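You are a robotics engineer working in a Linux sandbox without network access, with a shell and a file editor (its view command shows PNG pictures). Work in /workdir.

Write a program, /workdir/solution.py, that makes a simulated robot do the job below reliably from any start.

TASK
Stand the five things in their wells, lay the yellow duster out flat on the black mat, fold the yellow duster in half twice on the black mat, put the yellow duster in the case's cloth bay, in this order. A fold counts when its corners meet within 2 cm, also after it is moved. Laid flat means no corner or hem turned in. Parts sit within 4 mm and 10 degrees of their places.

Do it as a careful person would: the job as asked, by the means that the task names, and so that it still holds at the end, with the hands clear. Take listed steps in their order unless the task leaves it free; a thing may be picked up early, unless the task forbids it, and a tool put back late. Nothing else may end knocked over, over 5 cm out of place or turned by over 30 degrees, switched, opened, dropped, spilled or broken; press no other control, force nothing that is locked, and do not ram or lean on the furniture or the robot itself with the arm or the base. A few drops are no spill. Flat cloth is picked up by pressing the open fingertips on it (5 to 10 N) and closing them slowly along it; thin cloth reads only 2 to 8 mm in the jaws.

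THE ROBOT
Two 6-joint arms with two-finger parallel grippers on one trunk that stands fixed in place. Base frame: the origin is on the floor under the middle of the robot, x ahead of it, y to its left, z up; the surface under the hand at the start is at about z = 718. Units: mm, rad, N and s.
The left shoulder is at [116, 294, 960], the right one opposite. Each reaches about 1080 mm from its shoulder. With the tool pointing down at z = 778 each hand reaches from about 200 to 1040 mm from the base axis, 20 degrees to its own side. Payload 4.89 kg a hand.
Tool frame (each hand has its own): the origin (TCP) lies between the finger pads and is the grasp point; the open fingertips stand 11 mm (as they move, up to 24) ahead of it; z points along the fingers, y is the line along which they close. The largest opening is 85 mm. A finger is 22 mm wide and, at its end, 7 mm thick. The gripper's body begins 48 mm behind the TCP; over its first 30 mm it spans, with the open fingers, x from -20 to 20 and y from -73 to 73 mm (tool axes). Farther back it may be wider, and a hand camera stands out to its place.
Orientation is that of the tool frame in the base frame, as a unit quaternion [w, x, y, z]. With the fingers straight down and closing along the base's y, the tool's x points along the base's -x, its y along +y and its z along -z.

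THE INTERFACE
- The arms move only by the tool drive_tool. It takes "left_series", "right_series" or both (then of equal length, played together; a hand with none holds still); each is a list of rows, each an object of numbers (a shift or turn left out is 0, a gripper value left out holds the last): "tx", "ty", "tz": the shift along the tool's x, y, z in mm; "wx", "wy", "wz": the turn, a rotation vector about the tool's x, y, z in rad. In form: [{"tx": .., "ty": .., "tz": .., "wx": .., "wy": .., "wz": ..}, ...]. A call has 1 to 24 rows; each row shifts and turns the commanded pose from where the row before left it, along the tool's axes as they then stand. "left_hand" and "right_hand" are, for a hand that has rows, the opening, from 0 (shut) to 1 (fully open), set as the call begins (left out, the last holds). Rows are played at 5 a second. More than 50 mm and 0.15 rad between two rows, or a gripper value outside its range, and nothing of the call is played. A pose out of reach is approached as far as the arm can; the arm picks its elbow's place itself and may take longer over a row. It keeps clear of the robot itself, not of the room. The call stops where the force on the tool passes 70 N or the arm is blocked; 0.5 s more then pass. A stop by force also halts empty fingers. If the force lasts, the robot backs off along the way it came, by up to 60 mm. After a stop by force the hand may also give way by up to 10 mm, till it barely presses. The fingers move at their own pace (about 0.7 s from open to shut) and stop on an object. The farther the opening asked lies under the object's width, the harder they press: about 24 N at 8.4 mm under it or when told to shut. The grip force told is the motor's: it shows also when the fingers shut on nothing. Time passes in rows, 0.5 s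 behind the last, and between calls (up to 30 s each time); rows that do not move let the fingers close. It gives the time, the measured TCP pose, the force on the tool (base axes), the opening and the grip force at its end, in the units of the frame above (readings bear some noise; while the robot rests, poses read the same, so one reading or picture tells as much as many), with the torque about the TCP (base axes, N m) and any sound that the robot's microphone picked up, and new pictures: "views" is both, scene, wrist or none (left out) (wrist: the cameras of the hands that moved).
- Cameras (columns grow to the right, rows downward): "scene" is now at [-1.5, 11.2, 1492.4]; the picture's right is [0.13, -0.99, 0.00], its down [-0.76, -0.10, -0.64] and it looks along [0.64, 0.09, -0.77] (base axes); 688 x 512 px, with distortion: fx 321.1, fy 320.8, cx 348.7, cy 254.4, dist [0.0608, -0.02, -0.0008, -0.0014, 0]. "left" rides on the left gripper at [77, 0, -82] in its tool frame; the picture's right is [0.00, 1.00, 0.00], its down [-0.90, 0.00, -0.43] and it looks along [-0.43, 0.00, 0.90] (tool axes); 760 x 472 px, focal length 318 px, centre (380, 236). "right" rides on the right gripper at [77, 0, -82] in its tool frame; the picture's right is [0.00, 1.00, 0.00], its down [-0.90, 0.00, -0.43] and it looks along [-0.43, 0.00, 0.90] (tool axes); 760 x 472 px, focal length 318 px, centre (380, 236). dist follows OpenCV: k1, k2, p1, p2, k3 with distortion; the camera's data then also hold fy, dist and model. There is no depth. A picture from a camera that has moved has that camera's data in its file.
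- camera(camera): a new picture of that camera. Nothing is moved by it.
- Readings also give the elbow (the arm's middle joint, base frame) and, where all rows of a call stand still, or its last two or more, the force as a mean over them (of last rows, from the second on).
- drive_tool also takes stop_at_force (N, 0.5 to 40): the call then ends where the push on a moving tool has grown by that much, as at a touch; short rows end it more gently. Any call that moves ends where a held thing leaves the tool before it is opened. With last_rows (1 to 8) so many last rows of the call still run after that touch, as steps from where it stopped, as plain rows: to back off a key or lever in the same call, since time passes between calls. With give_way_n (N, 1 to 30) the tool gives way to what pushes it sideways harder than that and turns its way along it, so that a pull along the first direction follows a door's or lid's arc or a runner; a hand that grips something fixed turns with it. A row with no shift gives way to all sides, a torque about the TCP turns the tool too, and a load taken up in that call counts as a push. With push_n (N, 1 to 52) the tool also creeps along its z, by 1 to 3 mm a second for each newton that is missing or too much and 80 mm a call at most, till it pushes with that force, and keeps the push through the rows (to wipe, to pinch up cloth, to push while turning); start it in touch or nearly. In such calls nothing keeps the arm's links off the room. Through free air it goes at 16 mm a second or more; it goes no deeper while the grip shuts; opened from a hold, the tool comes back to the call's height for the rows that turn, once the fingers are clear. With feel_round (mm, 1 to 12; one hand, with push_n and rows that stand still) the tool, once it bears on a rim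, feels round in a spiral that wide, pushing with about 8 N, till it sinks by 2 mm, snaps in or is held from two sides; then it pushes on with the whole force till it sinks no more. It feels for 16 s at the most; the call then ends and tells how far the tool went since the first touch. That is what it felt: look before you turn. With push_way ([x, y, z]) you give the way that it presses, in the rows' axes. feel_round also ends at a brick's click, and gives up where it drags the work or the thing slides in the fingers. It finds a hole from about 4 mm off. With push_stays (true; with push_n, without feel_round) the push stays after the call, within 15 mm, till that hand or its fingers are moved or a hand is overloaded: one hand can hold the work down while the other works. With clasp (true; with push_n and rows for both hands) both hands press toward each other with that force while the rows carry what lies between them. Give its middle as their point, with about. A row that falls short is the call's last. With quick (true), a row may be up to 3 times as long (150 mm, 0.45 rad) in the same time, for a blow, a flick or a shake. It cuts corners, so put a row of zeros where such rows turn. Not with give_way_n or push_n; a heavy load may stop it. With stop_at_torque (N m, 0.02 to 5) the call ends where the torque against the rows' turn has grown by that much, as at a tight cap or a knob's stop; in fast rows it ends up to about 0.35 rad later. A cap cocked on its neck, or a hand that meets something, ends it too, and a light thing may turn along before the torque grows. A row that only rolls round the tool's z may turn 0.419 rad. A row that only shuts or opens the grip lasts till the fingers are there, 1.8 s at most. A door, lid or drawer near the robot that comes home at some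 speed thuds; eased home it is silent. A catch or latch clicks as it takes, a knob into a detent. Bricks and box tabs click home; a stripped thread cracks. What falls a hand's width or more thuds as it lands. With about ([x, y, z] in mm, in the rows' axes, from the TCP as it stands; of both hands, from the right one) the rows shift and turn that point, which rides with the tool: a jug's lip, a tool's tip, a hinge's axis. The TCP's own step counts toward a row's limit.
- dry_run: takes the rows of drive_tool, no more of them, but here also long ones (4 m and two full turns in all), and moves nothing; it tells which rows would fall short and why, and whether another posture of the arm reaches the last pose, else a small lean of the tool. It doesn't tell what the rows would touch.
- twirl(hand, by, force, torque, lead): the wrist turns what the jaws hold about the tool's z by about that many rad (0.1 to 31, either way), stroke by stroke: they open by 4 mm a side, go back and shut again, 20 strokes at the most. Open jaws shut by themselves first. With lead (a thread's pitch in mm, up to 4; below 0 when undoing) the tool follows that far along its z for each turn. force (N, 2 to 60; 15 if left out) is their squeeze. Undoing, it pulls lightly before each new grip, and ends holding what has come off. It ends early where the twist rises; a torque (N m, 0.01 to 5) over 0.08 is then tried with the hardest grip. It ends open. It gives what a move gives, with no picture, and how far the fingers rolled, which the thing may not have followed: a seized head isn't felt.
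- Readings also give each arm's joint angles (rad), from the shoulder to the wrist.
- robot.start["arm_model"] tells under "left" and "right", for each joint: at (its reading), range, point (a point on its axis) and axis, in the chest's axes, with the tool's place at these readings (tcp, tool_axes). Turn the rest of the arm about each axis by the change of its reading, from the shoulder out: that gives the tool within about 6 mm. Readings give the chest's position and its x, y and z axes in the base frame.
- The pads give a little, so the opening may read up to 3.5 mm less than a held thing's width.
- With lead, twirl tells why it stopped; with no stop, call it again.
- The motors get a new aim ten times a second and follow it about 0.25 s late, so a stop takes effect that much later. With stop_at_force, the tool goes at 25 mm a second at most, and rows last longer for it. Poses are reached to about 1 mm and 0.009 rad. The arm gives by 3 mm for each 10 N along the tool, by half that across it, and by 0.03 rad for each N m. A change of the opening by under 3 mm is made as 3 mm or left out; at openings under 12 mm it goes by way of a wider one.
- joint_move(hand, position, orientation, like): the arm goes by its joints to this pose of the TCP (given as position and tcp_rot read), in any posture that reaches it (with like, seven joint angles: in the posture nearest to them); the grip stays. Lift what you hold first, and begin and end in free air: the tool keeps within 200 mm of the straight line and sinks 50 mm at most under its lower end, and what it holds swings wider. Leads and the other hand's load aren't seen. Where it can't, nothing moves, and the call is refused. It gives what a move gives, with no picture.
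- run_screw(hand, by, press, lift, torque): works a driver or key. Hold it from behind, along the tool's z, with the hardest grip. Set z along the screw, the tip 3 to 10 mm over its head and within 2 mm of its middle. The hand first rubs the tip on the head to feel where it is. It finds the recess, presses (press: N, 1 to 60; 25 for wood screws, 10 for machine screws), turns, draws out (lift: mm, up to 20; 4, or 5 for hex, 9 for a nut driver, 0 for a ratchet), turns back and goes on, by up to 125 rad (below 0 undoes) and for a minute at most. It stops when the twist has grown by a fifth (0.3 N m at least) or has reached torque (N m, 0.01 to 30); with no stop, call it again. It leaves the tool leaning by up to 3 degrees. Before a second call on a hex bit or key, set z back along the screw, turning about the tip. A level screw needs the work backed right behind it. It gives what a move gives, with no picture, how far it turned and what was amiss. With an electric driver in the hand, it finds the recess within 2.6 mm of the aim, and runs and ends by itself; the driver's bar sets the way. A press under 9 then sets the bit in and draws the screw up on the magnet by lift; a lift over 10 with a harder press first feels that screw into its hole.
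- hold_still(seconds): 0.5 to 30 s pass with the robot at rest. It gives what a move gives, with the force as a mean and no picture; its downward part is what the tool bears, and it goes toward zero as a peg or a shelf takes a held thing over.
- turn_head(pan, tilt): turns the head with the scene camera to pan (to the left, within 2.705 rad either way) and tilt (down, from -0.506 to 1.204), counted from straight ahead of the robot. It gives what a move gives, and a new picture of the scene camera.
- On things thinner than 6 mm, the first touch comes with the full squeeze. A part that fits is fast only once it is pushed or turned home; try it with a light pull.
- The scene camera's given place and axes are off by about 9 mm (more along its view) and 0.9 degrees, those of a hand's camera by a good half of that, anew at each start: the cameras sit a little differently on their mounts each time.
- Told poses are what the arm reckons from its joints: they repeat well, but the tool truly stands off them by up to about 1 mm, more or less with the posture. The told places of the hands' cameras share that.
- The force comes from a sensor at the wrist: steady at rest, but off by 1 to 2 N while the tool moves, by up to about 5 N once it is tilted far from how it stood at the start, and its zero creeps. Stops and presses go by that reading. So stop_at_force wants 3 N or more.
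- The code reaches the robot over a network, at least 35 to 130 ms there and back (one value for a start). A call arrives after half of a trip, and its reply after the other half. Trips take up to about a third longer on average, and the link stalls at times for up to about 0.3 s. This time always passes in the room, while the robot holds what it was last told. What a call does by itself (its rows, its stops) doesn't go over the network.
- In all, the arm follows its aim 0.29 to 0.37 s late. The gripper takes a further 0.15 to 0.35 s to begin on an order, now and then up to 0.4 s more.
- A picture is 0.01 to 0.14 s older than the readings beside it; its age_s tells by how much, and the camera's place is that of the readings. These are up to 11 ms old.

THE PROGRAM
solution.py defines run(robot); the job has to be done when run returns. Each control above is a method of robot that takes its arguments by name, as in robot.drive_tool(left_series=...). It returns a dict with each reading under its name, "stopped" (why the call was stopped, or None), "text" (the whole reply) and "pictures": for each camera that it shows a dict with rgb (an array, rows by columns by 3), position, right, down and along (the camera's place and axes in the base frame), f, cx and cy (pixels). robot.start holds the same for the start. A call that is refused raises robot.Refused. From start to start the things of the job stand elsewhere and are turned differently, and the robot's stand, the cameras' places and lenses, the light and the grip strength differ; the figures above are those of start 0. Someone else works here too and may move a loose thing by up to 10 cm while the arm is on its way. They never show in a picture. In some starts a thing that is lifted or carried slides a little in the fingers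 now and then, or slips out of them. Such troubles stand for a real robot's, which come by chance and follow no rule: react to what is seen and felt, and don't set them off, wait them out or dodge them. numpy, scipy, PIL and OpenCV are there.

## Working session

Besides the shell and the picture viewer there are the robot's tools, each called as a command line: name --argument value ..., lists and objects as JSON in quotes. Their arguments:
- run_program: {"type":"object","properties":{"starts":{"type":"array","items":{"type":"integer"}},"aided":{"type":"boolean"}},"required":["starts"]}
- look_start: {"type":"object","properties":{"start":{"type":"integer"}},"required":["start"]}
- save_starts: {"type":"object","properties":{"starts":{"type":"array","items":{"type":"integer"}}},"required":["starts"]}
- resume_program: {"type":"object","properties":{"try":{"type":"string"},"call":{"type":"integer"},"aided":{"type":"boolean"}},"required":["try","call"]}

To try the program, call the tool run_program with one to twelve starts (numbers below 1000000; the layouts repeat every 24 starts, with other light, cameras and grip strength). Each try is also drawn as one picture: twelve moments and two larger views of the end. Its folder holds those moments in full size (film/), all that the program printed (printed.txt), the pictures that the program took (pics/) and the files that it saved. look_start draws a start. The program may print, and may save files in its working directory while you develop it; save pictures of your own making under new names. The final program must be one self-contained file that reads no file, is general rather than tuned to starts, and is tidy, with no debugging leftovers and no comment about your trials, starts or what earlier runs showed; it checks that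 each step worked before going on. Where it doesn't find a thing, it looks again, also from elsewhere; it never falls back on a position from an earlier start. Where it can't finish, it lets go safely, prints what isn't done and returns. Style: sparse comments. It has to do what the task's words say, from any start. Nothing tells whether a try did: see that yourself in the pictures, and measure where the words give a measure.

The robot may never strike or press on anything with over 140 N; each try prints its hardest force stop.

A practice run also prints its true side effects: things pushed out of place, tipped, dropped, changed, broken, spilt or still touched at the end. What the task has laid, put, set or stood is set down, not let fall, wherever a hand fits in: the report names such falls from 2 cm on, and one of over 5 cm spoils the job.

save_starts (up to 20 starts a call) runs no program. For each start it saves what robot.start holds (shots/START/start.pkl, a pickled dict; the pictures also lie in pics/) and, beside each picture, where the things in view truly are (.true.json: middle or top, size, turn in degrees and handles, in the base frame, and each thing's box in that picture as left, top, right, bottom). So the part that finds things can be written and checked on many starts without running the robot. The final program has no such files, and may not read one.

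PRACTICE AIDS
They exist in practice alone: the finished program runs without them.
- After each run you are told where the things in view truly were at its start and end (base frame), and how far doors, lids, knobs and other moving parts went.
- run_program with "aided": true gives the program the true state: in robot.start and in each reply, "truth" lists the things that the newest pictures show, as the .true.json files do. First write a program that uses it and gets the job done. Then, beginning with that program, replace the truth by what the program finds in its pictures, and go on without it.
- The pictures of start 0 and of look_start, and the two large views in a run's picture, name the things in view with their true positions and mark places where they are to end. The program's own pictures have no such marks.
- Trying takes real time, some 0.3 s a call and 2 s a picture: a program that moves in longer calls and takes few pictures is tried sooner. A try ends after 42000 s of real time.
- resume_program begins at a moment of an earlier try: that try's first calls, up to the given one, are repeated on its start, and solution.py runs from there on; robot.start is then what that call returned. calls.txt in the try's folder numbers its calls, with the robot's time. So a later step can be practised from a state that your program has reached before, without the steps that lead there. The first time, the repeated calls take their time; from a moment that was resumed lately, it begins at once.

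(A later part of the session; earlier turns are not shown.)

```bash
cd /workdir && cat src/h_fold.py
```

```text
# ---------------------------------------------------------------- handling the duster

PINCH_LEVEL = 26.0
# How much of an edge with several layers a pinch gathers, and how far short of its place that edge is let go.
GATHER, UNROLL = 38, 25
Grip = collections.namedtuple("Grip", "opening push thinnest thickest")
# To lay hanging cloth down, the hands go along rows of: way still to go, height, lean where the reach calls for it.
# Drawn in over the table's edge, its tips can't be tucked under; elsewhere they have to meet the mat at a slant.
OVER_EDGE = [(415, 370, 0.9), (395, 280, 0.75), (315, 160, 0.45), (195, 85, 0.15), (0, 48, 0)]
AT_A_SLANT = [(415, 370, 0.9), (390, 335, 0.8), (250, 280, 0.6), (110, 115, 0.3), (50, 70, 0.1), (-25, 48, 0)]
# Ways to draw the duster out and what each is worth: bearing, and 1 if the held hem leads or -1 if it is turned over.
DRAWS = {(90, 1): 1.0, (180, 1): 1.0, (-90, 1): 0.85, (90, -1): 0.7, (180, -1): 0.7, (-90, -1): 0.6}
# Place along the case and height of the hand as it draws the folded duster over the case's wall.
TOW = [(180, 85), (140, 105), (90, 105), (35, 80), (-20, 65), (-61, 52)]


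class Folder(Packer):

    def send(self, goals, grip=None):
        """Takes hands to their poses one after the other, in the order that works."""
        for hands in ([self.hand, self.idle], [self.idle, self.hand], [self.hand, self.idle]):
            with contextlib.suppress(Trouble):
                if not any(self.travel(hand, *goals[hand], grip=grip) for hand in hands):
                    return
            for hand in hands:
                with contextlib.suppress(Trouble):
                    self.park(hand)
        raise Trouble("there is no free way for the hands")

    def floor(self, point):
        """Height over the table of what lies under a point of the bench frame."""
        return -self.clearance(self.bench.to_room([at_height(point, 0)]))[0]

    def see_cloth(self, target):
        try:
            self.park(self.idle)
        except Trouble:
            self.send({hand: self.rest(hand) for hand in HANDS})
        views = [view for yaw in (2.0, 0, -2.0)
                 for view in self.look_from(self.hand, target, 470 if on_mat(target) else 380, np.pi / 2 + yaw, 0.05)]
        return Spread(views, self.bench, self.white, 3 + np.clip(self.floor(target), 0, BAY_FLOOR))

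    def find_cloth(self, first=MAT):
        for target in (first, self.bench.to_local(self.case.origin), MAT, MAT + [0, 200, 0], np.array([0, -170, 0])):
            with contextlib.suppress(Trouble):
                spread = self.see_cloth(target)
                return spread if length(spread.middle - target) < 160 else self.see_cloth(spread.middle)
        raise Trouble("the duster is not to be seen")

    def hand_paths(self, hand, side, splays, rows):
        """Poses and joints with which a hand can follow one end of a line, with its camera outward or inward."""
        chain = self.chain[hand]
        for roll in (side > 0, side < 0):
            path = []
            for x, y, height, angle, span, lean in rows:
                splay = np.interp(height, (45, 100), splays)
                p = self.bench.to_room([x, y, height] + heading(angle) * (span / 2 + 18 * splay) * side)
                rot = turn(UP * (self.bench.yaw + angle)) @ turn([lean, splay * side, 0]) @ facing(np.pi * roll)
                q = chain.solve(p, rot, margin=0.05)
                if q is None or q[2] < 0.25 or p[0] < 210 or path and np.abs(q - path[-1][2]).max() > 1:
                    break
                path.append((p, rot, q))
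            else:
                yield path

    def paths(self, stations):
        """Ways for the hands to carry a line through stations: its middle (x, y), height, bearing, span and lean.

        A line with no span takes one hand. Two hands lean apart as far as their wrists need.
        """
        rows, obstacles = [stations[0]], self.obstacles()
        for first, last in zip(stations, stations[1:]):
            count = int(length(np.subtract(last, first) * [1, 1, 1, 150, 1, 150]) / 30) + 1
            rows += list(np.linspace(first, last, count + 1)[1:])
        rows.append(rows[-1] + [0, 0, 60, 0, 0, 0])
        teams = [(HANDS, splays) for splays in ((0, 0), (0.1, 0.1), (0.1, 0.2), (0.1, 0.3), (0.1, 0.42), (0.2, 0.42))]
        for team, splays in teams if rows[0][4] else [([self.hand], (0, 0)), ([self.idle], (0, 0))]:
            for sides in ((-1, 1), (1, -1)):
                for paths in itertools.product(*(self.hand_paths(*end, splays, rows) for end in zip(team, sides))):
                    moments = ([self.balls(hand, *state, hand_balls(50)) for hand, state in zip(team, states)]
                               for states in zip(*paths))
                    if all((len(arms) < 2 or gap_between(*arms) > 38) and obstacles.gap(np.vstack(arms)) > 0
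                           for arms in moments):
                        yield {hand: [state[:2] for state in path[:-1]] for hand, path in zip(team, paths)}

    def pinch(self, poses, grip, inward=None):
        """Presses the open fingertips on the cloth and closes them along it; with inward, it gathers an edge."""
        inward = np.zeros(3) if inward is None else self.bench.axes @ inward
        poses = {hand: (p - inward * grip.opening / 2, rot) for hand, (p, rot) in poses.items()}
        self.send({hand: (poses[hand][0] + UP * 70, poses[hand][1]) if hand in poses else self.rest(hand)
                   for hand in HANDS}, grip.opening)
        self.follow({hand: [(p + UP * 12, rot), (p + UP * 5, rot)] + [(p, rot)] * 4 for hand, (p, rot) in poses.items()},
                    step=20)
        free = {hand: self.wrench(hand) for hand in poses}
        self.jaws(dict.fromkeys(poses, grip.opening), rows=3, push_n=grip.push)
        if inward.any():
            self.gather(free, grip, inward)
        else:
            self.jaws(dict.fromkeys(poses, 0), rows=5, push_n=grip.push)

    def gather(self, free, grip, inward):
        """One finger pins all layers while the other pushes their edge to it, so the hand tips to keep both down."""
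        axis = np.cross(inward, UP)
        openings = [grip.opening] * 3 + list(np.linspace(grip.opening, 13, 5)) + [0]
        for before, now in zip(openings, openings[1:]):
            orders = {}
            for hand in free:
                rot, (force, torque) = self.pose(hand)[1], self.wrench(hand) - free[hand]
                lever = (1000 * torque - np.cross(rot[:, 2] * tip_reach(before), force)) @ axis / max(force[2], 3)
                tip = 0.014 * np.clip(lever / (before / 2 + 3.5), -1, 1) + 1.5 / (max(now, 13) + 7) - 1.5 / (before + 7)
                self.robot.bal.append((hand[0], round(lever / (before / 2 + 3.5), 1), round(np.degrees(rot[:, 2] @ inward), 1), round(force[2])))
                step = np.append(rot.T @ inward * (before - now) / 2, rot.T @ axis * tip)
                orders[hand + "_series"] = [STILL, dict(zip(ROW, step.tolist()))] + [STILL] * 3
                orders[hand + "_hand"] = float(now / 85)
            self.drive(**orders, push_n=grip.push)

    def let_go(self, hands, opening=44):
        self.jaws(dict.fromkeys(hands, opening), rows=4)
        self.follow({hand: [(self.pose(hand)[0] + UP * 60, self.pose(hand)[1])] for hand in hands}, step=25)

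    def carry(self, paths, step):
        """Takes what the hands hold to the end of the paths, or else back to where it was."""
        done = 1
        for _ in range(3):
            if not self.follow({hand: path[done:] for hand, path in paths.items()}, step=step):
                return
            done += np.argmin(sum(length([p for p, _ in path[done:]] - self.pose(h)[0]) for h, path in paths.items()))
        self.follow({hand: path[done:0:-1] for hand, path in paths.items()}, step=20)

    def shift(self, paths, grip, step, inward=None, aim_from=None):
        """Pinches the cloth and carries it along the paths. Returns the hands whose pinch was too thin or thick."""
        self.pinch({hand: path[0] for hand, path in paths.items()}, grip, inward)
        poor = [hand for hand in paths if not grip.thinnest < self.width(hand) < grip.thickest]
        if not poor:
            self.carry({hand: path[:aim_from] for hand, path in paths.items()}, step)
            if aim_from:
                self.carry(self.aimed({hand: path[aim_from - 1:] for hand, path in paths.items()}), step)
        self.let_go(list(paths), min(grip.opening, 44))
        return poor

    def aimed(self, paths):
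        """Bends the paths so that the duster's held end comes down on the end that lies on the mat."""
        ends = {hand: self.bench.to_local(path[-1][0]) for hand, path in paths.items()}
        x, y, _ = np.mean(list(ends.values()), axis=0)
        xs, ys = np.arange(x - 70, MAT[0] + MAT_HALF), np.arange(y - 150, y + 150)
        self.jaws(dict.fromkeys(paths, 0))
        mask = cloth_depth(self.look(self.hand), self.bench.grid(xs, ys, 3), self.white, 0.15) > 0
        hem = np.max(mask * xs, axis=1)
        rows = np.flatnonzero(hem > np.percentile(hem, 75) - 20)
        if not 135 < len(rows) < 185:
            return paths
        line, aside = np.polyfit(ys[rows[12:-12]], hem[rows[12:-12]], 1), ys[rows].mean() - y
        shifts = {hand: self.bench.axes @ [np.polyval(line, end[1] + aside) - UNROLL - end[0], aside, 0]
                  for hand, end in ends.items()}
        return {hand: [(p + shifts[hand] * min(i / 3, 1), rot) for i, (p, rot) in enumerate(path)]
                for hand, path in paths.items()}

    def sweeps(self, spread, first, last, degrees, flip):
        """Paths that lift the duster by two holds on a hem, or by one, and draw it out over the mat."""
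        a, b = (spread.ring[hold.index] + np.cross(UP, hold.along) * 8 for hold in (first, last))
        span, toward = length(b - a), np.radians(degrees)
        angle = bearing(b - a if span else first.along)
        end = angle + wrap(toward + flip * np.pi / 2 - angle)
        aside = (SIDE / 2 - MARGIN - span / 2) * (int(last.before_corner) - int(first.after_corner)) / 2 * (span > 0)
        drop = np.hypot(SIDE - 15, SIDE - MARGIN - span)
        level = PINCH_LEVEL + max(min(self.floor(a), self.floor(b)), 0)
        course = OVER_EDGE if degrees > 0 else AT_A_SLANT
        for leaning, short in ((0, 0), (flip, 0), (flip, -25), (0, 25), (0, 60)):
            beyond = (drop - 300) * 0.65 * (degrees > 0) - short
            places = [MAT + heading(end) * aside + heading(toward) * (130 + beyond - way) for way, _, _ in course]
            stations = [(*(a + b)[:2] / 2, height, angle, span, 0) for height in (level, level + 70)]
            stations += [(*(spread.middle + MAT)[:2] / 2, drop + 40, angle, span, 0.3 * leaning),
                         (*places[0][:2], drop + 60, end, span, course[0][2] * leaning)]
            stations += [(*p[:2], height, end, span, lean * leaning) for p, (_, height, lean) in zip(places, course)][1:]
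            yield from self.paths(stations)

    def shake_out(self, spread, shunned, draws):
        """Lifts and draws out the duster in the most promising way.

        Places where a pinch was poor are added to shunned; a draw that leaves it only nearly flat loses in worth.
        """
        def promise(choice):
            gaps = [length(spread.ring[hold.index] - place) for hold in choice[1:] for place in shunned]
            return choice[0] * (0.1 if min(gaps, default=99) < 25 else 1)

        tried, best = [], (0, None, None)
        for choice in sorted(spread.choices(), key=promise, reverse=True):
            _, first, last = choice
            if promise(choice) > best[0] and all(abs(first.index - i) + abs(last.index - k) > 20 for i, k in tried):
                tried.append((first.index, last.index))
                for draw, worth in sorted(draws.items(), key=lambda item: -item[1]):
                    swing = wrap(np.radians(draw[0] + 90 * draw[1]) - bearing(first.along))
                    worth *= promise(choice) * (1 - abs(swing) / 15)
                    paths = worth > best[0] and next(self.sweeps(spread, first, last, *draw), None)
                    best = (worth, draw, paths) if paths else best
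        _, draw, paths = best
        if not paths:
            raise Trouble("the duster is out of reach")
        grip = Grip(50, 6, 0.6, 2.65 if len(shunned) < 2 and spread.share < 0.7 else 30)
        before, places = list(shunned), {hand: self.bench.to_local(paths[hand][0][0]) * [1, 1, 0] for hand in paths}
        shunned += places.values()
        poor = self.shift(paths, grip, 45)
        shunned[:] = poor and before + [places[hand] for hand in poor]
        if spread.share > 0.85:
            draws[draw] *= 0.75
            draws.update({key: worth / max(draws.values()) for key, worth in draws.items()})
        return draw

    def fold(self, spread):
        """Lifts the flat duster by its middle line and lays it down doubled."""
        corners = spread.square()[0]
        middles = (corners + np.roll(corners, 1, axis=0)) / 2
        lines = sorted([middles[::2], middles[1::2]], key=lambda line: abs(line[1] - line[0])[1])
        for over_edge, toward, way, aside, (a, b) in itertools.product(
                (True, False), (np.pi / 2, np.pi), (90, 55, 20), (0, 35, -35), lines):
            track = Frame(MAT + turn(UP * toward) @ [way, aside, 0], toward)
            edge = -inside(track.grid(-np.arange(900), [0]), TABLE).sum()
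            course = [(edge - 50, 205), (edge - 45, 120), (edge + 40, 95)] if over_edge else [
                (edge + 30, 205), (edge + 35, 170), (edge + 150, 130)]
            for swing in sorted((wrap(toward + side * np.pi / 2 - bearing(b - a)) for side in (-1, 1)), key=abs):
                for paths in self.drapes(a, b, 20, 0, swing, track, course + [(-60, 62), (0, 42)]):
                    return self.shift(paths, Grip(44, 6, 0.6, 6), 22)
        raise Trouble("the duster is out of reach")

    def fold_again(self, spread):
        """Lifts the halved duster by one end, draws it out toward the case and lays that end back on the other."""
        corners = spread.square()[0]
        sides = sorted(zip(corners, np.roll(corners, -1, axis=0)), key=lambda side: length(side[1] - side[0]))
        a, b = max(sides[:2], key=lambda side: (side[1] - side[0]) @ [1, 1, 0])
        inward, swing = np.cross(UP, unit(b - a)), wrap(np.pi / 2 - bearing(b - a))
        for over_edge, way, aside in itertools.product((True, False), (140, 110, 85), (0, 35, -35, 70, -70)):
            track = Frame(MAT + [-way, aside, 0], np.pi)
            edge, end = track.origin[0] - TABLE[1], GATHER + UNROLL + 12 - SIDE
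            course = [(edge - 55, 350), (edge - 45, 270), (edge + 40, 150), (edge + 160, 85)] if over_edge else [
                (edge + 20, 350), (edge + 30, 315), (edge + 160, 270), (-70, 110)]
            course += [(0, 55), (-45, 105), (end / 2 - 10, 125), (end + 45, 100), (end + 8, 65), (end, 48)]
            for paths in self.drapes(a + inward * GATHER, b + inward * GATHER, 21, 0.035, swing, track, course):
                heights = [p[2] for p, _ in paths[self.hand]]
                crest = np.flatnonzero(np.diff(heights) > 0.1)[-1] + 1
                return self.shift(paths, Grip(GATHER + 8, 12, 3.6, 20), 22, inward, crest + 1)
        raise Trouble("the duster is out of reach")

    def drapes(self, a, b, inset, lean, swing, track, course):
        """Paths that lift the line from a to b, swing it round and take it through (place, height) along a track."""
        middle, span, angle = (a + b)[:2] / 2, length(b - a) - 2 * inset, bearing(b - a)
        return self.paths([(*middle, PINCH_LEVEL, angle, span, lean), (*middle, course[0][1], angle, span, 0)]
                          + [(*track.to_room([x, 0, height]), angle + swing, span, 0) for x, height in course])

    def stow(self, spread):
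        """Draws the folded duster by its last fold into the bay."""
        corners = spread.square()[0]
        k = np.argmin((corners + np.roll(corners, -1, axis=0))[:, 0])
        a, b = corners[k], corners[(k + 1) % 4]
        inward = np.cross(UP, unit(b - a))
        start = self.bench.to_room((a + b) / 2 + inward * GATHER + UP * (PINCH_LEVEL + 4))
        places = [start] + [self.case.to_room([x, 0, height]) for x, height in TOW]
        askew = wrap(self.bench.yaw + bearing(a - b) - self.case.yaw - np.pi / 2)
        yaws = self.case.yaw + np.pi / 2 + askew * ramp(np.arange(len(places)), 3, 0)
        chain = self.chain[self.hand]
        tipping = np.cross(unit(at_height(places[-1] - chain.base, 0)), UP)
        for lean, roll in itertools.product(np.arange(0, 0.7, 0.05), (0, np.pi)):
            path = [(p, turn(tipping * lean * min(i / 4, 1)) @ turn(heading(yaw) * -0.063) @ facing(yaw + roll))
                    for i, (p, yaw) in enumerate(zip(places, yaws))]
            joints = [chain.solve(p + UP * rise, rot, margin=0.15) for p, rot in path for rise in (0, 60)]
            if all(q is not None for q in joints) and np.abs(np.diff(joints, axis=0)).max() < 2:
                return self.shift({self.hand: path}, Grip(GATHER + 8, 12, 4.2, 30), 15, inward)
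        raise Trouble("the cloth bay is out of reach")

    def fold_and_stow(self):
        """Goes on from what each look shows, and begins anew from the flat duster where a step has gone wrong."""
        made, shunned, draws, target = -1, [], dict(DRAWS), MAT
        for _ in range(45):
            spread = self.find_cloth(target)
            folds, target = spread.folds(), MAT
            if folds == made == 2 and inside(self.case.to_local(self.bench.to_room(spread.ring)), BAY).all():
                return
            made = folds if folds is not None and folds <= made + 1 and on_mat(spread.ring).all() else -1
            try:
                if made < 0:
                    self.shake_out(spread, shunned, draws)
                elif made < 2:
                    draws = dict(DRAWS)
                    (self.fold_again if made else self.fold)(spread)
                elif not self.stow(spread):
                    target = self.bench.to_local(self.case.to_room([30, 0, 0]))
            except Trouble as trouble:
                print(f"Looking again: {trouble}.")
        raise Trouble("the duster won't lie flat" if made < 0 else "the duster won't stay folded")
```

```bash
cd /workdir && cat src/g_pack.py
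```

```text
# ---------------------------------------------------------------- standing the things in their wells

WELL_VIEWS = [((-170, 0, 60), 270, 2.9), ((-170, 0, 60), 270, 1.7)]
# How far above a thing's foot the fingers end.
GRIP_LEVEL = {"tin": 21.5, "cleaner": 42, "oil": 31, "slide": 33, "tuner": 24}


def grips_from_above(name):
    """Ways to hold a thing to stand it up: the tool's pose in the thing's frame, the width held, and a cost."""
    size = SIZES[name]
    leans = np.radians([0, -12, 12, -24, 24, -36, 36, -47, -57, -66, -78, -90])
    for lean, inset, side in itertools.product(leans, (17, 11, 6), range(1 if name in PROFILES else 2)):
        rot, width = facing(side * np.pi / 2, lean), size[1 - side]
        height = GRIP_LEVEL[name] + inset * np.cos(lean) + 9 * abs(np.sin(lean)) - size[2] / 2
        if lean or inset == 17:
            yield (UP * height - rot[:, 2] * (tip_reach(width) - inset), rot), width, lean ** 2 + (17 - inset) / 15


def grips_from_beside(name):
    size = SIZES[name]
    leans, sides = np.radians([0, -15, 15, -30, 30]), range(0, 4, 4 if name in PROFILES else 1)
    for lean, way, height, side in itertools.product(leans, (-1, 1), (-5, -15, 8), sides):
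        rot, width = facing(side * np.pi / 2, way * np.pi / 2 + lean), size[1 - side % 2]
        yield (UP * height - rot[:, 2] * (tip_reach(width) - 8), rot), width, lean ** 2 + abs(height + 5) / 15


class Packer(Worker):

    def seat(self, name, case=None):
        case = case or self.case
        middle = case.to_room([*WELLS[name][:2], WELL_FLOOR + SIZES[name][2] / 2])
        return Thing(name, middle, case.axes, FOAM_TOP - WELL_FLOOR)

    def seated(self, name):
        return name in self.things and self.things[name].sunk > 0

    def evidence(self, views, name, thing=None):
        others = [other for other in self.things.values() if other.name != name]
        return [Evidence(view, name, self.white, self.bench,
                         [other for other in others
                          if not thing or length(other.middle - view.place) < length(thing.middle - view.place)])
                for view in views]

    def find_case(self, views):
        """Looks for the case, which is loose, where it was and then, if its rim fits badly, farther off."""
        def likeness(fit):
            case, share = fit
            return share + 0.3 * (fit is fits[0]) + sum(
                max(fitness(self.evidence(views, name), self.seat(name, case))[0],
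                    fit_case(case, sights, [name], (3,), with_rim=False)[1]) for name in WELLS)

        sights = [(view, view.clear) for view in views]
        fits = [fit_case(self.case, sights, [], (9, 4, 2))]
        if fits[0][1] < 0.7:
            guesses = [match_sketch(view, self.case, RIM[:2], (195, 120), FOAM_TOP, 130,
                                    np.radians(np.arange(-36, 37, 3)), 4)[1] for view in views[:2]]
            fits += [fit_case(guess, sights, [], (9, 4, 2)) for guess in guesses]
            fits = [max(fits, key=likeness)]
        if fits[0][1] > 0.35:
            self.case = fits[0][0]

    def find_things(self, views=None):
        """Finds all five, with a closer look at those that are unclear or don't stand upright."""
        places = WELL_VIEWS if all(map(self.seated, SIZES)) else OVERVIEWS + WELL_VIEWS[:1]
        views = views or [view for place in places for view in self.look_from(self.hand, *place)]
        self.find_case(views)
        scores, self.things = {}, {name: self.seat(name) for name in SIZES if self.seated(name)}
        for name in SIZES:
            scores[name], self.things[name] = self.find(views, name)
            if scores[name] < 0.38:
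                del self.things[name]
        for name in SIZES:
            thing = self.things.get(name)
            if not (thing and (thing.sunk or scores[name] > 0.57 and thing.axes[2, 2] > 0.85)):
                self.search(name)

    def search(self, name):
        """Looks closely where a thing seems to be, and then all over the bench."""
        hunch, best = self.things.pop(name, None), 0.42
        spots = [(-280, -190, 30), (120, -190, 30), (-80, -40, 30), (-330, 30, 0), (-150, 170, 0), (100, 150, 0), MAT]
        for count, spot in enumerate([self.bench.to_local(hunch.middle)] + spots if hunch else spots):
            views = [view for yaw in (-0.9, 0.9) for view in self.look_from(self.hand, spot, 260, np.pi / 2 + yaw, 0.15)]
            score, thing = self.find(views, name, hunch) if views else (0, None)
            if score > best:
                best, self.things[name] = score, thing
            if best > (0.48 if hunch and count == 0 else 0.55):
                return

    def find(self, views, name, hunch=None):
        """Looks for a thing in its well first, then anywhere. Gives how well it fits, and the thing."""
        seat = self.seat(name)
        evidence = self.evidence(views, name, seat)
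        score = fitness(evidence, snap(evidence, seat, (3, 2, 1), (0.8, 0.8, 0.1, 0.003, 0.003, 0.003)))[0]
        if score > 0.47:
            return score, seat
        free = find_thing(self.evidence(views, name), name, self.bench, self.clearance, hunch)
        return free if free[0] > score and length(free[1].middle - seat.middle) > 8 else (max(score, free[0]), seat)

    def access(self, thing, grip, openings, obstacles, picking):
        """The best turn about a thing's own axis to reach it with a grip: (cost, tool pose, opening), or None."""
        chain, options = self.chain[self.hand], []
        axes = thing.axes
        if thing.round:
            axes = tool_axes(axes[:, 2], np.cross(UP, axes[:, 2]) if abs(axes[2, 2]) < 0.99 else self.bench.axes[:, 1])
        for angle in np.linspace(0, 2 * np.pi, 36 if thing.round else 2, endpoint=False):
            p, rot = compose((thing.middle, axes @ turn(UP * angle)), grip)
            back = unit(UP - rot[:, 2]) * 65 if picking else UP * 40
            joints = [chain.solve(p + back * k, rot, margin=0.03) for k in (0, 0.5, 1)]
            if any(q is None for q in joints) or np.abs(joints[0] - joints[2]).max() > 1:
                continue
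            q = joints[0]
            strain = (2 * ramp(-q[2], -0.6, 0) ** 2 + 0.05 * abs(q[5]) + 0.5 * ramp(abs(q[5]), 2.85, 3.05)
                      + ramp(abs(np.cos(q[4])), 0.5, 1) + (1 + rot[2, 2]))
            for narrower, opening in enumerate(openings):
                local = hand_balls(opening)
                balls = np.vstack([self.balls(self.hand, p + back * k, rot, q, local)
                                   for k, q in zip((0, 0.5, 1), joints)] + [placed(hand_balls(openings[-1] - 8), p, rot)])
                balls[:, 3] += np.minimum(balls[:, 3] - 3.7, 20) * 0.3
                gap = obstacles.gap(balls)
                if gap > 0.5:
                    options.append((strain + 3 / (gap + 1.5) + 0.15 * narrower, (p, rot), opening))
                if gap > 12:
                    break
        return min(options, key=lambda option: option[0], default=None)

    def plan(self, name, goal):
        """The best way to bring a thing to a goal: (cost, pick pose, opening, place pose, width), or None."""
        thing, plans = self.things[name], []
        obstacles = self.obstacles([other for other in self.things.values() if other is not thing])
        for start in [thing] + (thing.twins() if name == "slide" and thing.axes[2, 2] < 0.5 else []):
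            for grip, width, cost in grips_from_above(name) if goal.axes[2, 2] > 0.5 else grips_from_beside(name):
                if plans and cost > min(plan[0] for plan in plans):
                    continue
                place = self.access(goal, grip, [width + 10], obstacles, False)
                pick = place and self.access(start, grip, [width + 26, width + 16, width + 8], obstacles, True)
                if pick:
                    plans.append((cost + place[0] + pick[0], pick[1], pick[2], place[1], width))
        return min(plans, key=lambda plan: plan[0], default=None)

    def as_expected(self, view, near):
        """Whether the things about a place, as far as a picture shows them well, are still where they were."""
        for name, thing in self.things.items():
            evidence = self.evidence([view], name, thing)
            if not thing.sunk and length(thing.middle - near) < 200 and evidence[0].scores(thing)[1] > 0.7:
                if fitness(evidence, snap(evidence, thing, (3, 2, 1), (1, 1, 1, 0.03, 0.03, 0.03))) < 0.25:
                    return False
        return True

    def pick(self, name, pose, opening, width):
        """Takes a thing up. Returns it as it lies in the tool's frame."""
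        hand, thing = self.hand, self.things[name]
        p, rot = pose
        back = unit(UP - rot[:, 2])
        self.travel(hand, p + back * 65, rot, grip=opening)
        view = self.look(hand)
        if not self.as_expected(view, thing.middle):
            raise Trouble("something has been moved")
        seen = snap(self.evidence([view], name, thing), thing, (3, 2, 1), (0.5, 0.5, 0.05, 0.002, 0.002, 0.02))
        p, rot = compose((seen.middle, seen.axes), compose(inverse((thing.middle, thing.axes)), pose))
        if self.move(hand, p, rot, stop_at_force=8):
            self.move(hand, p + back * 65, rot)
            raise Trouble(f"the fingers met something at the {name}")
        self.jaws({hand: width + 3}, rows=2)
        self.jaws({hand: width - 12}, rows=3)
        if abs(self.width(hand) - width + 1) > 4:
            self.jaws({hand: opening}, rows=3)
            self.move(hand, p + back * 65, rot)
            raise Trouble(f"the {name} was missed")
        del self.things[name]
        held = seen.moved(*inverse(self.pose(hand)))
        self.lift(held)
        return held

    def lift(self, held):
        """Lifts a thing clear; one near the table's edge is first stood upright and brought in low over the board."""
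        hand, (p, rot) = self.hand, self.pose(self.hand)
        thing = held.moved(p, rot)
        overhang = -180 - self.bench.to_local(thing.middle)[1]
        if overhang > 15:
            self.move(hand, p + UP * (BOARD_TOP + 6 - self.bench.to_local(thing.skin())[:, 2].min()), rot, step=10)
            righting = turn(np.cross(thing.axes[:, 2], UP) * (thing.axes[2, 2] > 0.8))
            for share in (1, 0.7, 0.4):
                goal = Thing(held.name, thing.middle + self.bench.axes[:, 1] * overhang * share, righting @ thing.axes)
                rise = BOARD_TOP + 7 - self.bench.to_local(goal.skin())[:, 2].min()
                with contextlib.suppress(Trouble):
                    self.travel(hand, *compose((goal.middle + UP * rise, goal.axes), inverse((held.middle, held.axes))),
                                load=held.balls() + [0, 0, 0, 2], step=12, swing=0.08)
                    break
        self.move(hand, self.pose(hand)[0] + UP * 19, step=10)

    def in_hand(self, held, width):
        """Looks how a thing now lies in the fingers."""
        if self.width(self.hand) < width - 5:
            raise Trouble(f"the {held.name} slipped from the fingers")
        view = self.look(self.hand)
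        evidence = [Evidence(view, held.name, self.white, self.bench)]
        p, rot = view.tool
        ticks = np.arange(-12, 12.1, 1.5)
        shifts = np.array([(x, 0, z) for x in ticks for z in ticks])
        squared = tool_axes(held.axes[:, 2] * [1, 0, 1], np.array([0, 1.0, 0]))
        if not held.round:
            squared = max((squared @ turn(UP * k * np.pi / 2) for k in range(4)), key=lambda a: np.sum(a * held.axes))
        held = Thing(held.name, held.middle * [1, 0, 1], squared)
        tries = []
        for angle in np.radians([0, -4, 4, -8, 8, -13, 13, -19, 19, -26, 26]):
            thing = held.moved(p, rot @ turn([0, angle, 0]))
            scores = fitness(evidence, thing, shifts @ rot.T)
            tries.append((scores.max(), thing.moved(rot @ shifts[scores.argmax()], np.eye(3))))
        guesses = [held.moved(p, rot)] + [thing for _, thing in sorted(tries, key=lambda pair: -pair[0])[:3]]
        fits = [snap(evidence, guess, (3, 2, 1, 0.7), (0.5, 0.1, 0.5, 0.002, 0.01, 0.002), rot) for guess in guesses]
        scores = [fitness(evidence, thing)[0] + 0.05 * (thing is fits[0]) for thing in fits]
        return fits[int(np.argmax(scores))].moved(*inverse(view.tool)), view

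    def put(self, held, width, pose, goal):
        """Carries a thing to its goal and sets it down there, or else on a free spot."""
        hand, name = self.hand, held.name
        for attempt in range(8):
            try:
                if attempt == 5:
                    goal, pose = self.refuge(held, width)
                self.travel(hand, pose[0] + UP * (goal.sunk + 24), pose[1], load=held.balls(), step=35)
            except Trouble:
                continue
            self.jaws({hand: width - 12})
            held, view = self.in_hand(held, width)
            goal = self.well_in(view, held) if goal.sunk else goal
            before, pose = pose, self.aligned(held, pose[1], goal)
            if length(pose[0] - before[0]) < 6 and self.lower(pose, goal.sunk):
                break
        else:
            self.move(hand, at_height(self.pose(hand)[0], self.bench.origin[2] + 30), stop_at_force=6)
            goal = held.moved(*self.pose(hand))
        self.jaws({hand: width + 9}, rows=4)
        self.things[name] = goal
        p, rot = self.pose(hand)
        self.move(hand, p + unit(UP * 1.5 - rot[:, 2]) * 60, step=25)

    def well_in(self, view, held):
        """The seat for a held thing, as the picture from above its well shows it."""
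        usable = view.clear.copy()
        for thing in [*self.things.values(), held.moved(*view.tool)]:
            usable &= ~ndimage.binary_dilation(view.shadow(thing.skin(around=24)), iterations=2)
        empty = [name for name in WELLS if not self.seated(name)]
        case, share = fit_case(self.case, [(view, usable)], empty, (7, 3.5, 2))
        if share > 0.4:
            self.case = fit_case(case, [(view, usable)], [held.name], (2.5, 1.5), with_rim=False)[0]
        else:
            self.find_case([view])
        return self.seat(held.name)

    def lower(self, pose, depth):
        """Lowers what is held to a pose, feeling for the hole if it meets the rim. Returns whether it got there."""
        hand, (p, rot) = self.hand, pose
        self.move(hand, p + UP * (depth + 5), rot, step=10)
        self.move(hand, p - UP * 3, rot, step=2.5, stop_at_force=7)
        if depth and self.pose(hand)[0][2] > p[2] + 4:
            self.drive(**{hand + "_series": [STILL]}, push_n=8, feel_round=4, push_way=(-rot[2]).tolist())
        if self.pose(hand)[0][2] < p[2] + (4 if depth else 8):
            return True
        self.move(hand, self.pose(hand)[0] + UP * 25, step=10)
        return False

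    @staticmethod
    def aligned(held, rot, goal):
        """The tool pose, with axes near rot, that brings a held thing to the goal."""
        axes = rot @ held.axes
        if held.round:
            axes = tool_axes(goal.axes[:, 2], axes[:, 1])
        else:
            axes = goal.axes @ turn(UP * np.pi * (axes[:, 0] @ goal.axes[:, 0] < 0))
        return compose((goal.middle, axes), inverse((held.middle, held.axes)))

    def free_spots(self, thing, lying):
        """Poses on the board, clear of the rest, that stand a thing up or lay it with its top toward the arm."""
        others = np.array([other.middle for other in self.things.values() if other.name != thing.name] + [0 * UP])
        places = self.bench.to_room([(x, -208 if thing.axes[2, 2] > 0.95 else -185, BOARD_TOP)
                                     for x in range(-130, 81, 35)])
        places = places[~inside(self.case.to_local(places), CASE, 45)]
        for place in sorted(places, key=lambda p: -length(others - p).min())[:4]:
            axes = self.bench.axes
            if lying and abs(thing.axes[2, 2]) < 0.7:
                axes = turn(UP * (bearing(self.chain[self.hand].base - place) - bearing(thing.axes[:, 2]))) @ thing.axes
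                axes = tool_axes(at_height(axes[:, 2], 0), axes[:, 1])
            if length(others - place).min() > 70:
                yield Thing(thing.name, place - UP * Thing(thing.name, 0 * UP, axes).skin(around=36)[:, 2].min(), axes)

    def refuge(self, held, width):
        """A free spot for a held thing, and the tool's pose there."""
        grip, now = inverse((held.middle, held.axes)), held.moved(*self.pose(self.hand))
        for goal in itertools.chain(self.free_spots(now, False), self.free_spots(now, True)):
            place = self.access(goal, grip, [width + 10], self.obstacles(), False)
            if place:
                return goal, place[1]
        raise Trouble(f"there is no place to set the {held.name} down")

    def open_wells(self, filled, case=None):
        """The wells that a hand can get at while these are filled."""
        obstacles = self.obstacles([self.seat(name, case) for name in filled], case)
        return {name for name in WELLS if name not in filled and any(
            self.access(self.seat(name, case), grip, [width + 10], obstacles, False)
            for grip, width, _ in grips_from_above(name))}

    def slide_case(self, shift):
        """Slides the case along the board by its front wall. Returns whether there was room for that."""
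        hand, moved = self.hand, Frame(self.case.origin + shift, self.case.yaw)
        if any(inside(moved.to_local(thing.skin()), CASE, 4).any() for thing in self.things.values() if not thing.sunk):
            return False
        things = Obstacles([thing.solid() for thing in self.things.values()])
        for x, roll in itertools.product((-45, -10, 25, 60), (np.pi, 0)):
            p, rot = self.case.to_room([x, -112, 50]), facing(self.case.yaw + roll)
            states = [(q, rot, self.chain[hand].solve(q, rot)) for q in p + [0 * UP, UP * 70, shift, shift + UP * 70]]
            if all(state[2] is not None and things.gap(self.balls(hand, *state, hand_balls(26))) > 3 for state in states):
                self.travel(hand, p + UP * 70, rot, grip=26)
                if not self.move(hand, p, rot, stop_at_force=8):
                    self.jaws({hand: 0}, rows=4)
                    self.move(hand, p + shift, rot, stop_at_force=30)
                    self.case = Frame(self.case.origin + at_height(self.pose(hand)[0] - p, 0), self.case.yaw)
                    self.things.update({name: self.seat(name) for name in filter(self.seated, SIZES)})
                    self.jaws({hand: 26}, rows=4)
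                self.move(hand, self.pose(hand)[0] + UP * 70, step=25)
                return True
        return False

    def draw_case_in(self, filled):
        """Brings the case nearer if an empty well is out of reach. Returns whether it did."""
        way = self.case.axes @ [0.25, -1, 0]
        for distance in range(0, 66, 5):
            if len(self.open_wells(filled, Frame(self.case.origin + way * distance, self.case.yaw))) + len(filled) == 5:
                self.home = self.case.origin if self.home is None and distance else self.home
                return distance > 0 and self.slide_case(way * (distance + 6))
        return False

    def bring(self, goals):
        """Takes a thing to the first of these goals that can be reached. Returns that goal, if any."""
        for goal in goals:
            plan = self.plan(goal.name, goal)
            if plan:
                _, pick, opening, place, width = plan
                self.put(self.pick(goal.name, pick, opening, width), width, place, goal)
                return goal
        return None

    def pack_next(self, shifted):
        """Stands a thing in its well unless that bars another, or else makes room. Returns whether it seated one."""
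        done = list(filter(self.seated, WELLS))
        waiting = [name for name in GRIP_LEVEL if name in self.things and name not in done]
        reachable = self.open_wells(done)
        goal = self.bring(self.seat(name) for name in waiting if self.open_wells(done + [name]) == reachable - {name})
        if goal or self.draw_case_in(done):
            return bool(goal) and self.seated(goal.name)
        spots = (spot for times, lying, name in itertools.product(range(3), (False, True), waiting)
                 if shifted[name] == times for spot in self.free_spots(self.things[name], lying))
        goal = self.bring(spots) or self.bring(map(self.seat, waiting))
        if not goal:
            raise Trouble("what is left can't be reached" if waiting else "what is left is not to be seen")
        shifted[goal.name] += not goal.sunk
        return self.seated(goal.name)

    def pack(self, views):
        shifted = collections.Counter()
        for _ in range(14):
            self.find_things(views)
            views = None
            try:
                if all(map(self.seated, SIZES)):
                    home, self.home = self.home, None
                    if home is None or not self.slide_case(home - self.case.origin):
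                        return
                while not all(map(self.seated, SIZES)) and self.pack_next(shifted):
                    pass
            except Trouble as trouble:
                print(f"Looking again: {trouble}.")
        if not all(map(self.seated, SIZES)):
            raise Trouble("not in its well: " + ", ".join(name for name in SIZES if not self.seated(name)))
```

```bash
cd /workdir && cat src/e_cloth.py src/x_trace.py src/x_all.py; cat dev/ct.sh
```

```text
# ---------------------------------------------------------------- the duster's outline

SIDE = 315.0
# A pinch leaves a crease, which would curl a corner if it were any nearer to it.
MARGIN = 30


def fit_line(points):
    """Middle, direction from first to last, and largest miss of a line through points."""
    middle = points.mean(axis=0)
    along = np.linalg.svd(points - middle, full_matrices=False)[2][0]
    along = along * np.sign(along @ (points[-1] - points[0]))
    return middle, along, length(np.cross(points - middle, along)).max()


def crossing(a, u, b, v):
    return a + u * np.cross(b - a, v)[2] / max(np.cross(u, v)[2], 0.05)


def cloth_depth(view, points, white, least):
    """How far points of a millimetre grid lie inside the duster's shape in a picture; NaN where it shows nothing."""
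    colours = view.sample(view.smooth, points) * (white.mean() / white)
    blobs, _ = ndimage.label(ndimage.binary_opening(yellowness(colours) > least, np.ones((3, 3))))
    core = (np.bincount(blobs.ravel()) > 6000)[blobs] & (blobs > 0)
    strength = colours[..., :2].min(axis=-1) - colours[..., 2]
    mask = core & (strength > ndimage.maximum_filter(strength, 9) / 2)
    mask = ndimage.binary_fill_holes(mask | ndimage.binary_erosion(core, iterations=3))
    depth = np.where(mask, ndimage.distance_transform_edt(mask) - 0.5, 0.5 - ndimage.distance_transform_edt(~mask))
    return np.where(ndimage.binary_erosion(view.sample(view.clear, points) > 0.5, iterations=7), depth, np.nan)


Hold = collections.namedtuple("Hold", "index along clean after_corner before_corner")


class Spread:
    """The duster as it lies: its outline in the bench frame, anticlockwise with a point each millimetre.

    Pictures from several sides agree on the outline only where it lies low; raised tells how far they differ.
    relief is a map of how fast the shading changes, which it does at every fold.
    """

    def __init__(self, views, bench, white, level=3.0):
        self.low = np.array([-200, TABLE[2] + 6])
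        points = bench.grid(np.arange(self.low[0], TABLE[1] - 6), np.arange(self.low[1], 330), level)
        least = np.where(inside(bench.to_local(points), BOARD, 10), 0.28, 0.15)
        for view in views:
            settle_on_mat(view, bench)
        depths = np.reshape([cloth_depth(view, points, white, least) for view in views], (-1, *least.shape))
        mask = np.nansum(depths.clip(-30, 10), axis=0) > 0
        if mask.sum() < 6000:
            raise Trouble("the duster is not to be seen")
        shades = [ndimage.gaussian_gradient_magnitude(np.log(view.sample(view.smooth[..., 1], points) + 10), 2.0)
                  for view in views]
        self.relief = 100 * np.sum(shades, axis=0, where=depths > 8) / np.sum(depths > 8, axis=0).clip(1)
        contour = max(cv2.findContours(np.uint8(mask), cv2.RETR_EXTERNAL, cv2.CHAIN_APPROX_NONE)[0], key=len)
        ring = ndimage.gaussian_filter1d(contour[::-1, 0].astype(float), 1.0, axis=0, mode="wrap")
        way = np.cumsum(length(ring - np.roll(ring, 1, axis=0)))
        ring = np.column_stack([np.interp(np.arange(way[-1]), way, c, period=way[-1]) for c in ring.T])
        on_ring = depths[:, ring[:, 1].round().astype(int), ring[:, 0].round().astype(int)]
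        seen = (np.isfinite(on_ring).sum(axis=0) > 1) & inside(ring + self.low, TABLE, -9)
        self.raised = np.where(seen, np.fmax.reduce(on_ring) - np.fmin.reduce(on_ring), 10)
        self.ring = np.pad(ring + self.low, ((0, 0), (0, 1)))
        filled = np.argwhere(cv2.fillPoly(np.zeros(mask.shape, np.uint8), [contour], 1))
        self.share = len(filled) / SIDE ** 2
        self.middle = np.append(filled.mean(axis=0)[::-1] + self.low, 0)

    def stretch(self, first, count, way=1):
        return self.ring[(first + way * np.arange(count)) % len(self.ring)]

    def corners(self):
        """Outline points that stand out, each with how much it looks like one of the cloth's own corners."""
        ahead, behind = (np.roll(self.ring, k, axis=0) - self.ring for k in (-12, 12))
        bend = np.arctan2(np.cross(-behind, ahead)[:, 2], np.sum(-behind * ahead, axis=1))
        found = {}
        for i in np.flatnonzero((bend > 0.6) & (bend == ndimage.maximum_filter1d(bend, 25, mode="wrap"))):
            (a, u, miss_a), (b, v, miss_b) = (fit_line(self.stretch(i + 5 * way, 22, way)) for way in (1, -1))
            tip = crossing(a, u, b, v)
            found[i] = (ramp(abs(u @ v), 0.5, 0.22) * ramp(length(self.ring - tip).min(), 5, 2.5)
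                        * ramp(max(miss_a, miss_b), 2.0, 0.9) * ramp(np.roll(self.raised, 20 - i)[:41].mean(), 7, 3))
        return found

    def features(self, i):
        middle, along, miss = fit_line(self.stretch(i - 12, 25))
        patch = Frame(middle, bearing(along)).grid(np.arange(-14, 15, 2), np.arange(10, 41, 2))[..., :2] - self.low
        return along, miss, np.roll(self.raised, 10 - i)[:21].mean(), ndimage.map_coordinates(
            self.relief, patch.T[::-1], order=0).mean()

    def holds(self):
        """Places to pinch the outline; clean tells how much each looks like a single layer at a hem."""
        size, corners = len(self.ring), self.corners()
        own = np.array(list(corners.values())) > 0.5
        for i in range(0, size, 4):
            offsets = wrap(np.array(list(corners)) - i, size)
            if np.all(np.abs(offsets) >= MARGIN):
                along, miss, raised, relief = self.features(i)
                clean = ramp(miss, 3.5, 1.2) * ramp(raised, 6, 1.5) * ramp(relief, 2.2, 0.45)
                yield Hold(i, along, clean, *(np.any(np.abs(offsets[own] - side * MARGIN) < 4) for side in (-1, 1)))

    def choices(self):
        """Pairs of holds on one hem, and single holds paired with themselves, each with its promise."""
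        for first, last in itertools.product(list(self.holds()), repeat=2):
            count = (last.index - first.index) % len(self.ring)
            worth = 50 * first.after_corner + 50 * last.before_corner
            if count == 0:
                yield (30 + worth / 2) * first.clean + length(self.ring[first.index] - self.middle) / 20, first, last
            elif 96 <= count <= SIDE - 2 * MARGIN + 8 and first.clean * last.clean > 0.1:
                points = self.stretch(first.index, count)
                chord = unit(points[-1] - points[0])
                bow = length(np.cross(points - points[0], chord)).max() / count
                raised = np.mean(np.roll(self.raised, -first.index)[:count] > 4)
                straight = ramp(min(chord @ first.along, chord @ last.along), 0.85, 0.97) * ramp(bow, 0.12, 0.03)
                yield (count + worth) * first.clean * last.clean * straight * (1 - raised / 2), first, last

    def square(self):
        """Corners of the four straight sides that fit the outline best, and how far the outline strays from them."""
        box = np.pad(cv2.boxPoints(cv2.minAreaRect(np.float32(self.ring[:, :2]))), ((0, 0), (0, 1))).astype(float)
        ends = np.sort([length(self.ring - corner).argmin() for corner in box])
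        counts = (np.roll(ends, -1) - ends) % len(self.ring)
        if counts.min() < 60:
            return box, np.inf
        lines = [fit_line(self.stretch(i + 8, count - 16)) for i, count in zip(ends, counts)]
        corners = np.array([crossing(*lines[k][:2], lines[k - 1][0], -lines[k - 1][1]) for k in range(4)])
        return corners, max([miss for _, _, miss in lines] + [length(self.ring - corner).min() for corner in corners])

    def folds(self):
        """How many times the duster is neatly halved: 0 if it lies flat, None if it is in disorder."""
        corners, stray = self.square()
        sides = np.sort(length(corners - np.roll(corners, 1, axis=0)))
        if stray < 9 and self.share > 0.965:
            return 0
        if stray < 11 and np.abs(sides - [160, 160, 318, 318]).max() < 10:
            return 1
        if stray < 11 and np.abs(sides - 161).max() < 10:
            return 2
        return None


import pickle,time,traceback
NAMES={'cleaner':'gloss cleaner bottle','oil':'string oil bottle','tuner':'pocket tuner','tin':'fret paste tin','slide':'brass slide'}
def r1(v): return np.round(np.asarray(v,float),1).tolist()
def r0(v): return np.round(np.asarray(v,float)).astype(int).tolist()
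class Rec:
    def __init__(s,r): s.r=r;s.log=[];s.T={};s.bal=[];s.n=0;s.f=open('trace.txt','w');s.t0=time.time()
    def __getattr__(s,k): return getattr(s.r,k)
    def say(s,*a): print(s.n,'t%.0f/%.0f'%(s.w.reading['time_s'],time.time()-s.t0),*a,file=s.f,flush=True)
    def camera(s,**k):
        r=s.r.camera(**k);s.n+=1;s.log.append({**s.w.reading,**r,'n':s.n})
        for t in r.get('truth',[]): s.T[t['name']]=t
        return r
    def drive_tool(s,**k):
        r=s.r.drive_tool(**k);s.n+=1
        if r['stopped'] or 'feel_round' in k: s.say('   STOP',('feel ' if 'feel_round' in k else '')+(r['stopped'] or 'none')[11:70],r1(np.subtract(r['left_position'],s.w.reading['left_position'])),r['left_force'],r['right_force'])
        elif 'short' in r['text']: s.say('   SHORT',[l for l in r['text'].split('\n') if 'short' in l][0][:250])
        return r
    def save(s):
        w=s.w;pickle.dump(dict(log=s.log,mount=w.mount,bench=(w.bench.origin,w.bench.yaw),white=w.white,hand=w.hand,start={k:v for k,v in s.r.start.items()}),open('log2.pkl','wb'))
def trace(w,name,after):
    f=getattr(w,name)
    def g(*a,**k):
        try: r=f(*a,**k)
        except Trouble as e: w.robot.say('TROUBLE in',name,e);raise
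        after(r,*a);return r
    setattr(w,name,g)
def trace_pack(w):
    R=w.robot
    def err(t): return r1((t.middle-R.T[NAMES[t.name]]['centre'])@w.bench.axes) if NAMES[t.name] in R.T else ''
    trace(w,'well_in',lambda r,*a:R.say('well',r1(w.bench.to_local(r.middle)[:2]-WELLS[r.name][:2]),r1(np.degrees(w.case.yaw-w.bench.yaw))))
    trace(w,'find',lambda r,v,n,*a:R.say('found',n,round(r[0],2),*(r0(w.bench.to_local(r[1].middle)),'tilt',r0(np.degrees(np.arccos(min(1,r[1].axes[2,2])))),'err',err(r[1]),r[1].sunk) if r[1] else ()))
    trace(w,'pick',lambda r,n,pose,o,wd:R.say('picked',n,'lean',r0(np.degrees(np.arccos(-pose[1][2,2]))),'open',o,w.width(w.hand),'held',r1(r.middle),r1(np.degrees(r.axes[:2,2]))))
    trace(w,'in_hand',lambda r,*a:R.say('in_hand',r1(r[0].middle),r1(np.degrees(r[0].axes[:2,2])),'err',err(r[0].moved(*r[1].tool)),R.T.get(NAMES[r[0].name],{}).get('tilt')))
    trace(w,'lower',lambda r,pose,*a:R.say('lowered',r,r1((w.pose(w.hand)[0]-pose[0])@w.bench.axes),w.force(w.hand)))
def mis(C):
    D=length(C[:,None]-C);return r1([min(max(D[0,1],D[2,3]),max(D[0,3],D[1,2])),D.max()])
def trace_cloth(w):
    R=w.robot;R.k=0;w.chosen=None
    def seen(S,*a):
        d=R.T.get('yellow duster');R.k+=1
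        for r in R.log: r.setdefault('k',R.k)
        R.say('cloth',R.k,S.folds(),'area %.3f stray %.1f'%(S.share,S.square()[1]),r0(length(S.square()[0]-np.roll(S.square()[0],1,0))),d and (r0(w.bench.to_local(d['own_corners'])-MAT),d['lies_open'],r0(d['top_z']-w.bench.origin[2]),mis(np.array(d['own_corners']))))
    for r in R.log: r['k']=0
    trace(w,'see_cloth',seen)
    def pinched(r,P,*a): R.say('pinch',[(h[0],r0(w.bench.to_local(w.pose(h)[0])-MAT),w.width(h)) for h in P])
    trace(w,'pinch',pinched)
    def gathered(r,F,*a): [R.say('carry bal',h,*['%.1f@%.1f'%b[1:3] for b in R.bal if b[0]==h[0]]) for h in F];R.bal.clear()
    trace(w,'gather',gathered)
    trace(w,'aimed',lambda r,P:R.say('carry aimed',[r0((r[h][-1][0]-P[h][-1][0])@w.bench.axes)[:2] for h in P],'yellow duster' in R.T and r0(w.bench.to_local(R.T['yellow duster']['own_corners'])-MAT)))
    for n in('send',): trace(w,n,lambda *a:0)
    trace(w,'shake_out',lambda r,*a:R.say('draw',*r));[trace(w,n,lambda r,S,*a,n=n:R.say('fold',n,*a)) for n in('fold','fold_again','stow')]
    trace(w,'carry',lambda r,P,*a:R.say('carry',[(h[0],r0(w.bench.to_local(w.pose(h)[0])-MAT),r0(max(np.degrees(np.arccos(min(1,-q[2,2]))) for p,q in P[h]))) for h in P]))
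def boot(robot,run):
    D=pickle.load(open('/workdir/runs/%s/log2.pkl'%run,'rb'))
    robot.start.setdefault('arm_model',D['start']['arm_model'])
    R=Rec(robot);w=R.w=Folder(R);w.mount=D['mount'];w.bench=w.case=Frame(*D['bench']);w.white=D['white'];w.hand=D['hand'];w.idle=HANDS[w.hand=='left']
    return R,w
def tc(w): return w.bench.to_local(w.robot.T['yellow duster']['own_corners'])*[1,1,0]
def run(robot):
    R=robot=Rec(robot);w=robot.w=Folder(robot);trace_pack(w)
    try:
        try: w.pack(w.survey())
        except Trouble as e: print('PACK',e)
        trace_cloth(w);w.fold_and_stow();print('DONE')
    except Exception: print(traceback.format_exc()[-400:])
    robot.say('end');robot.save()
#!/bin/bash
cd /workdir; for d in runs/$1; do echo; echo -n "${d#runs/}: "; python - $d <<'PY'
import sys,re,ast
on=False;last=''
for l in open(sys.argv[1]+'/trace.txt'):
    p=l.split(None,2)[2].strip();o=''
    if p.startswith('cloth'):
        on=True;m=re.match(r'cloth (\d+) (\S+) area (\S+) stray (\S+) (\[.*?\]) (.*)',p);T=ast.literal_eval(m[6]) or (0,0,0,(0,0));a=float(m[3])
        neat=m[2]!='None' or float(m[4])<14 or prev=='fold' if 'prev' in dir() else False
        o=' #%s:%d'%(m[1],a*100)+(('F%s s%.0f'%(m[2][0],float(m[4]))+(' t%s'%T[2] if a>.8 else ' M%.0f'%T[3][a<.4])) if neat else '')
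    elif p.startswith('pinch'): o=' <'+','.join(str(x[2]) for x in ast.literal_eval(p[6:]))+'>'
    elif p.startswith('draw'): o={'90':'N','180':'W','-90':'S','0':'E'}[p.split()[1]];o=o.lower() if p.split()[2]=='-1' else o
    elif p.startswith('fold'): o=p.split()[1].upper().replace('FOLD_','')
    elif p.startswith('end'): o=' end '+l.split()[1]
    elif on and not p.startswith('carry'):
        if 'TROUBLE in send' in p and 'send' in last: break
        last+=p;o=' {%s %s}'%(l.split()[0],p[:70])
    prev=p.split()[0];print(o,end='')
PY
done
```

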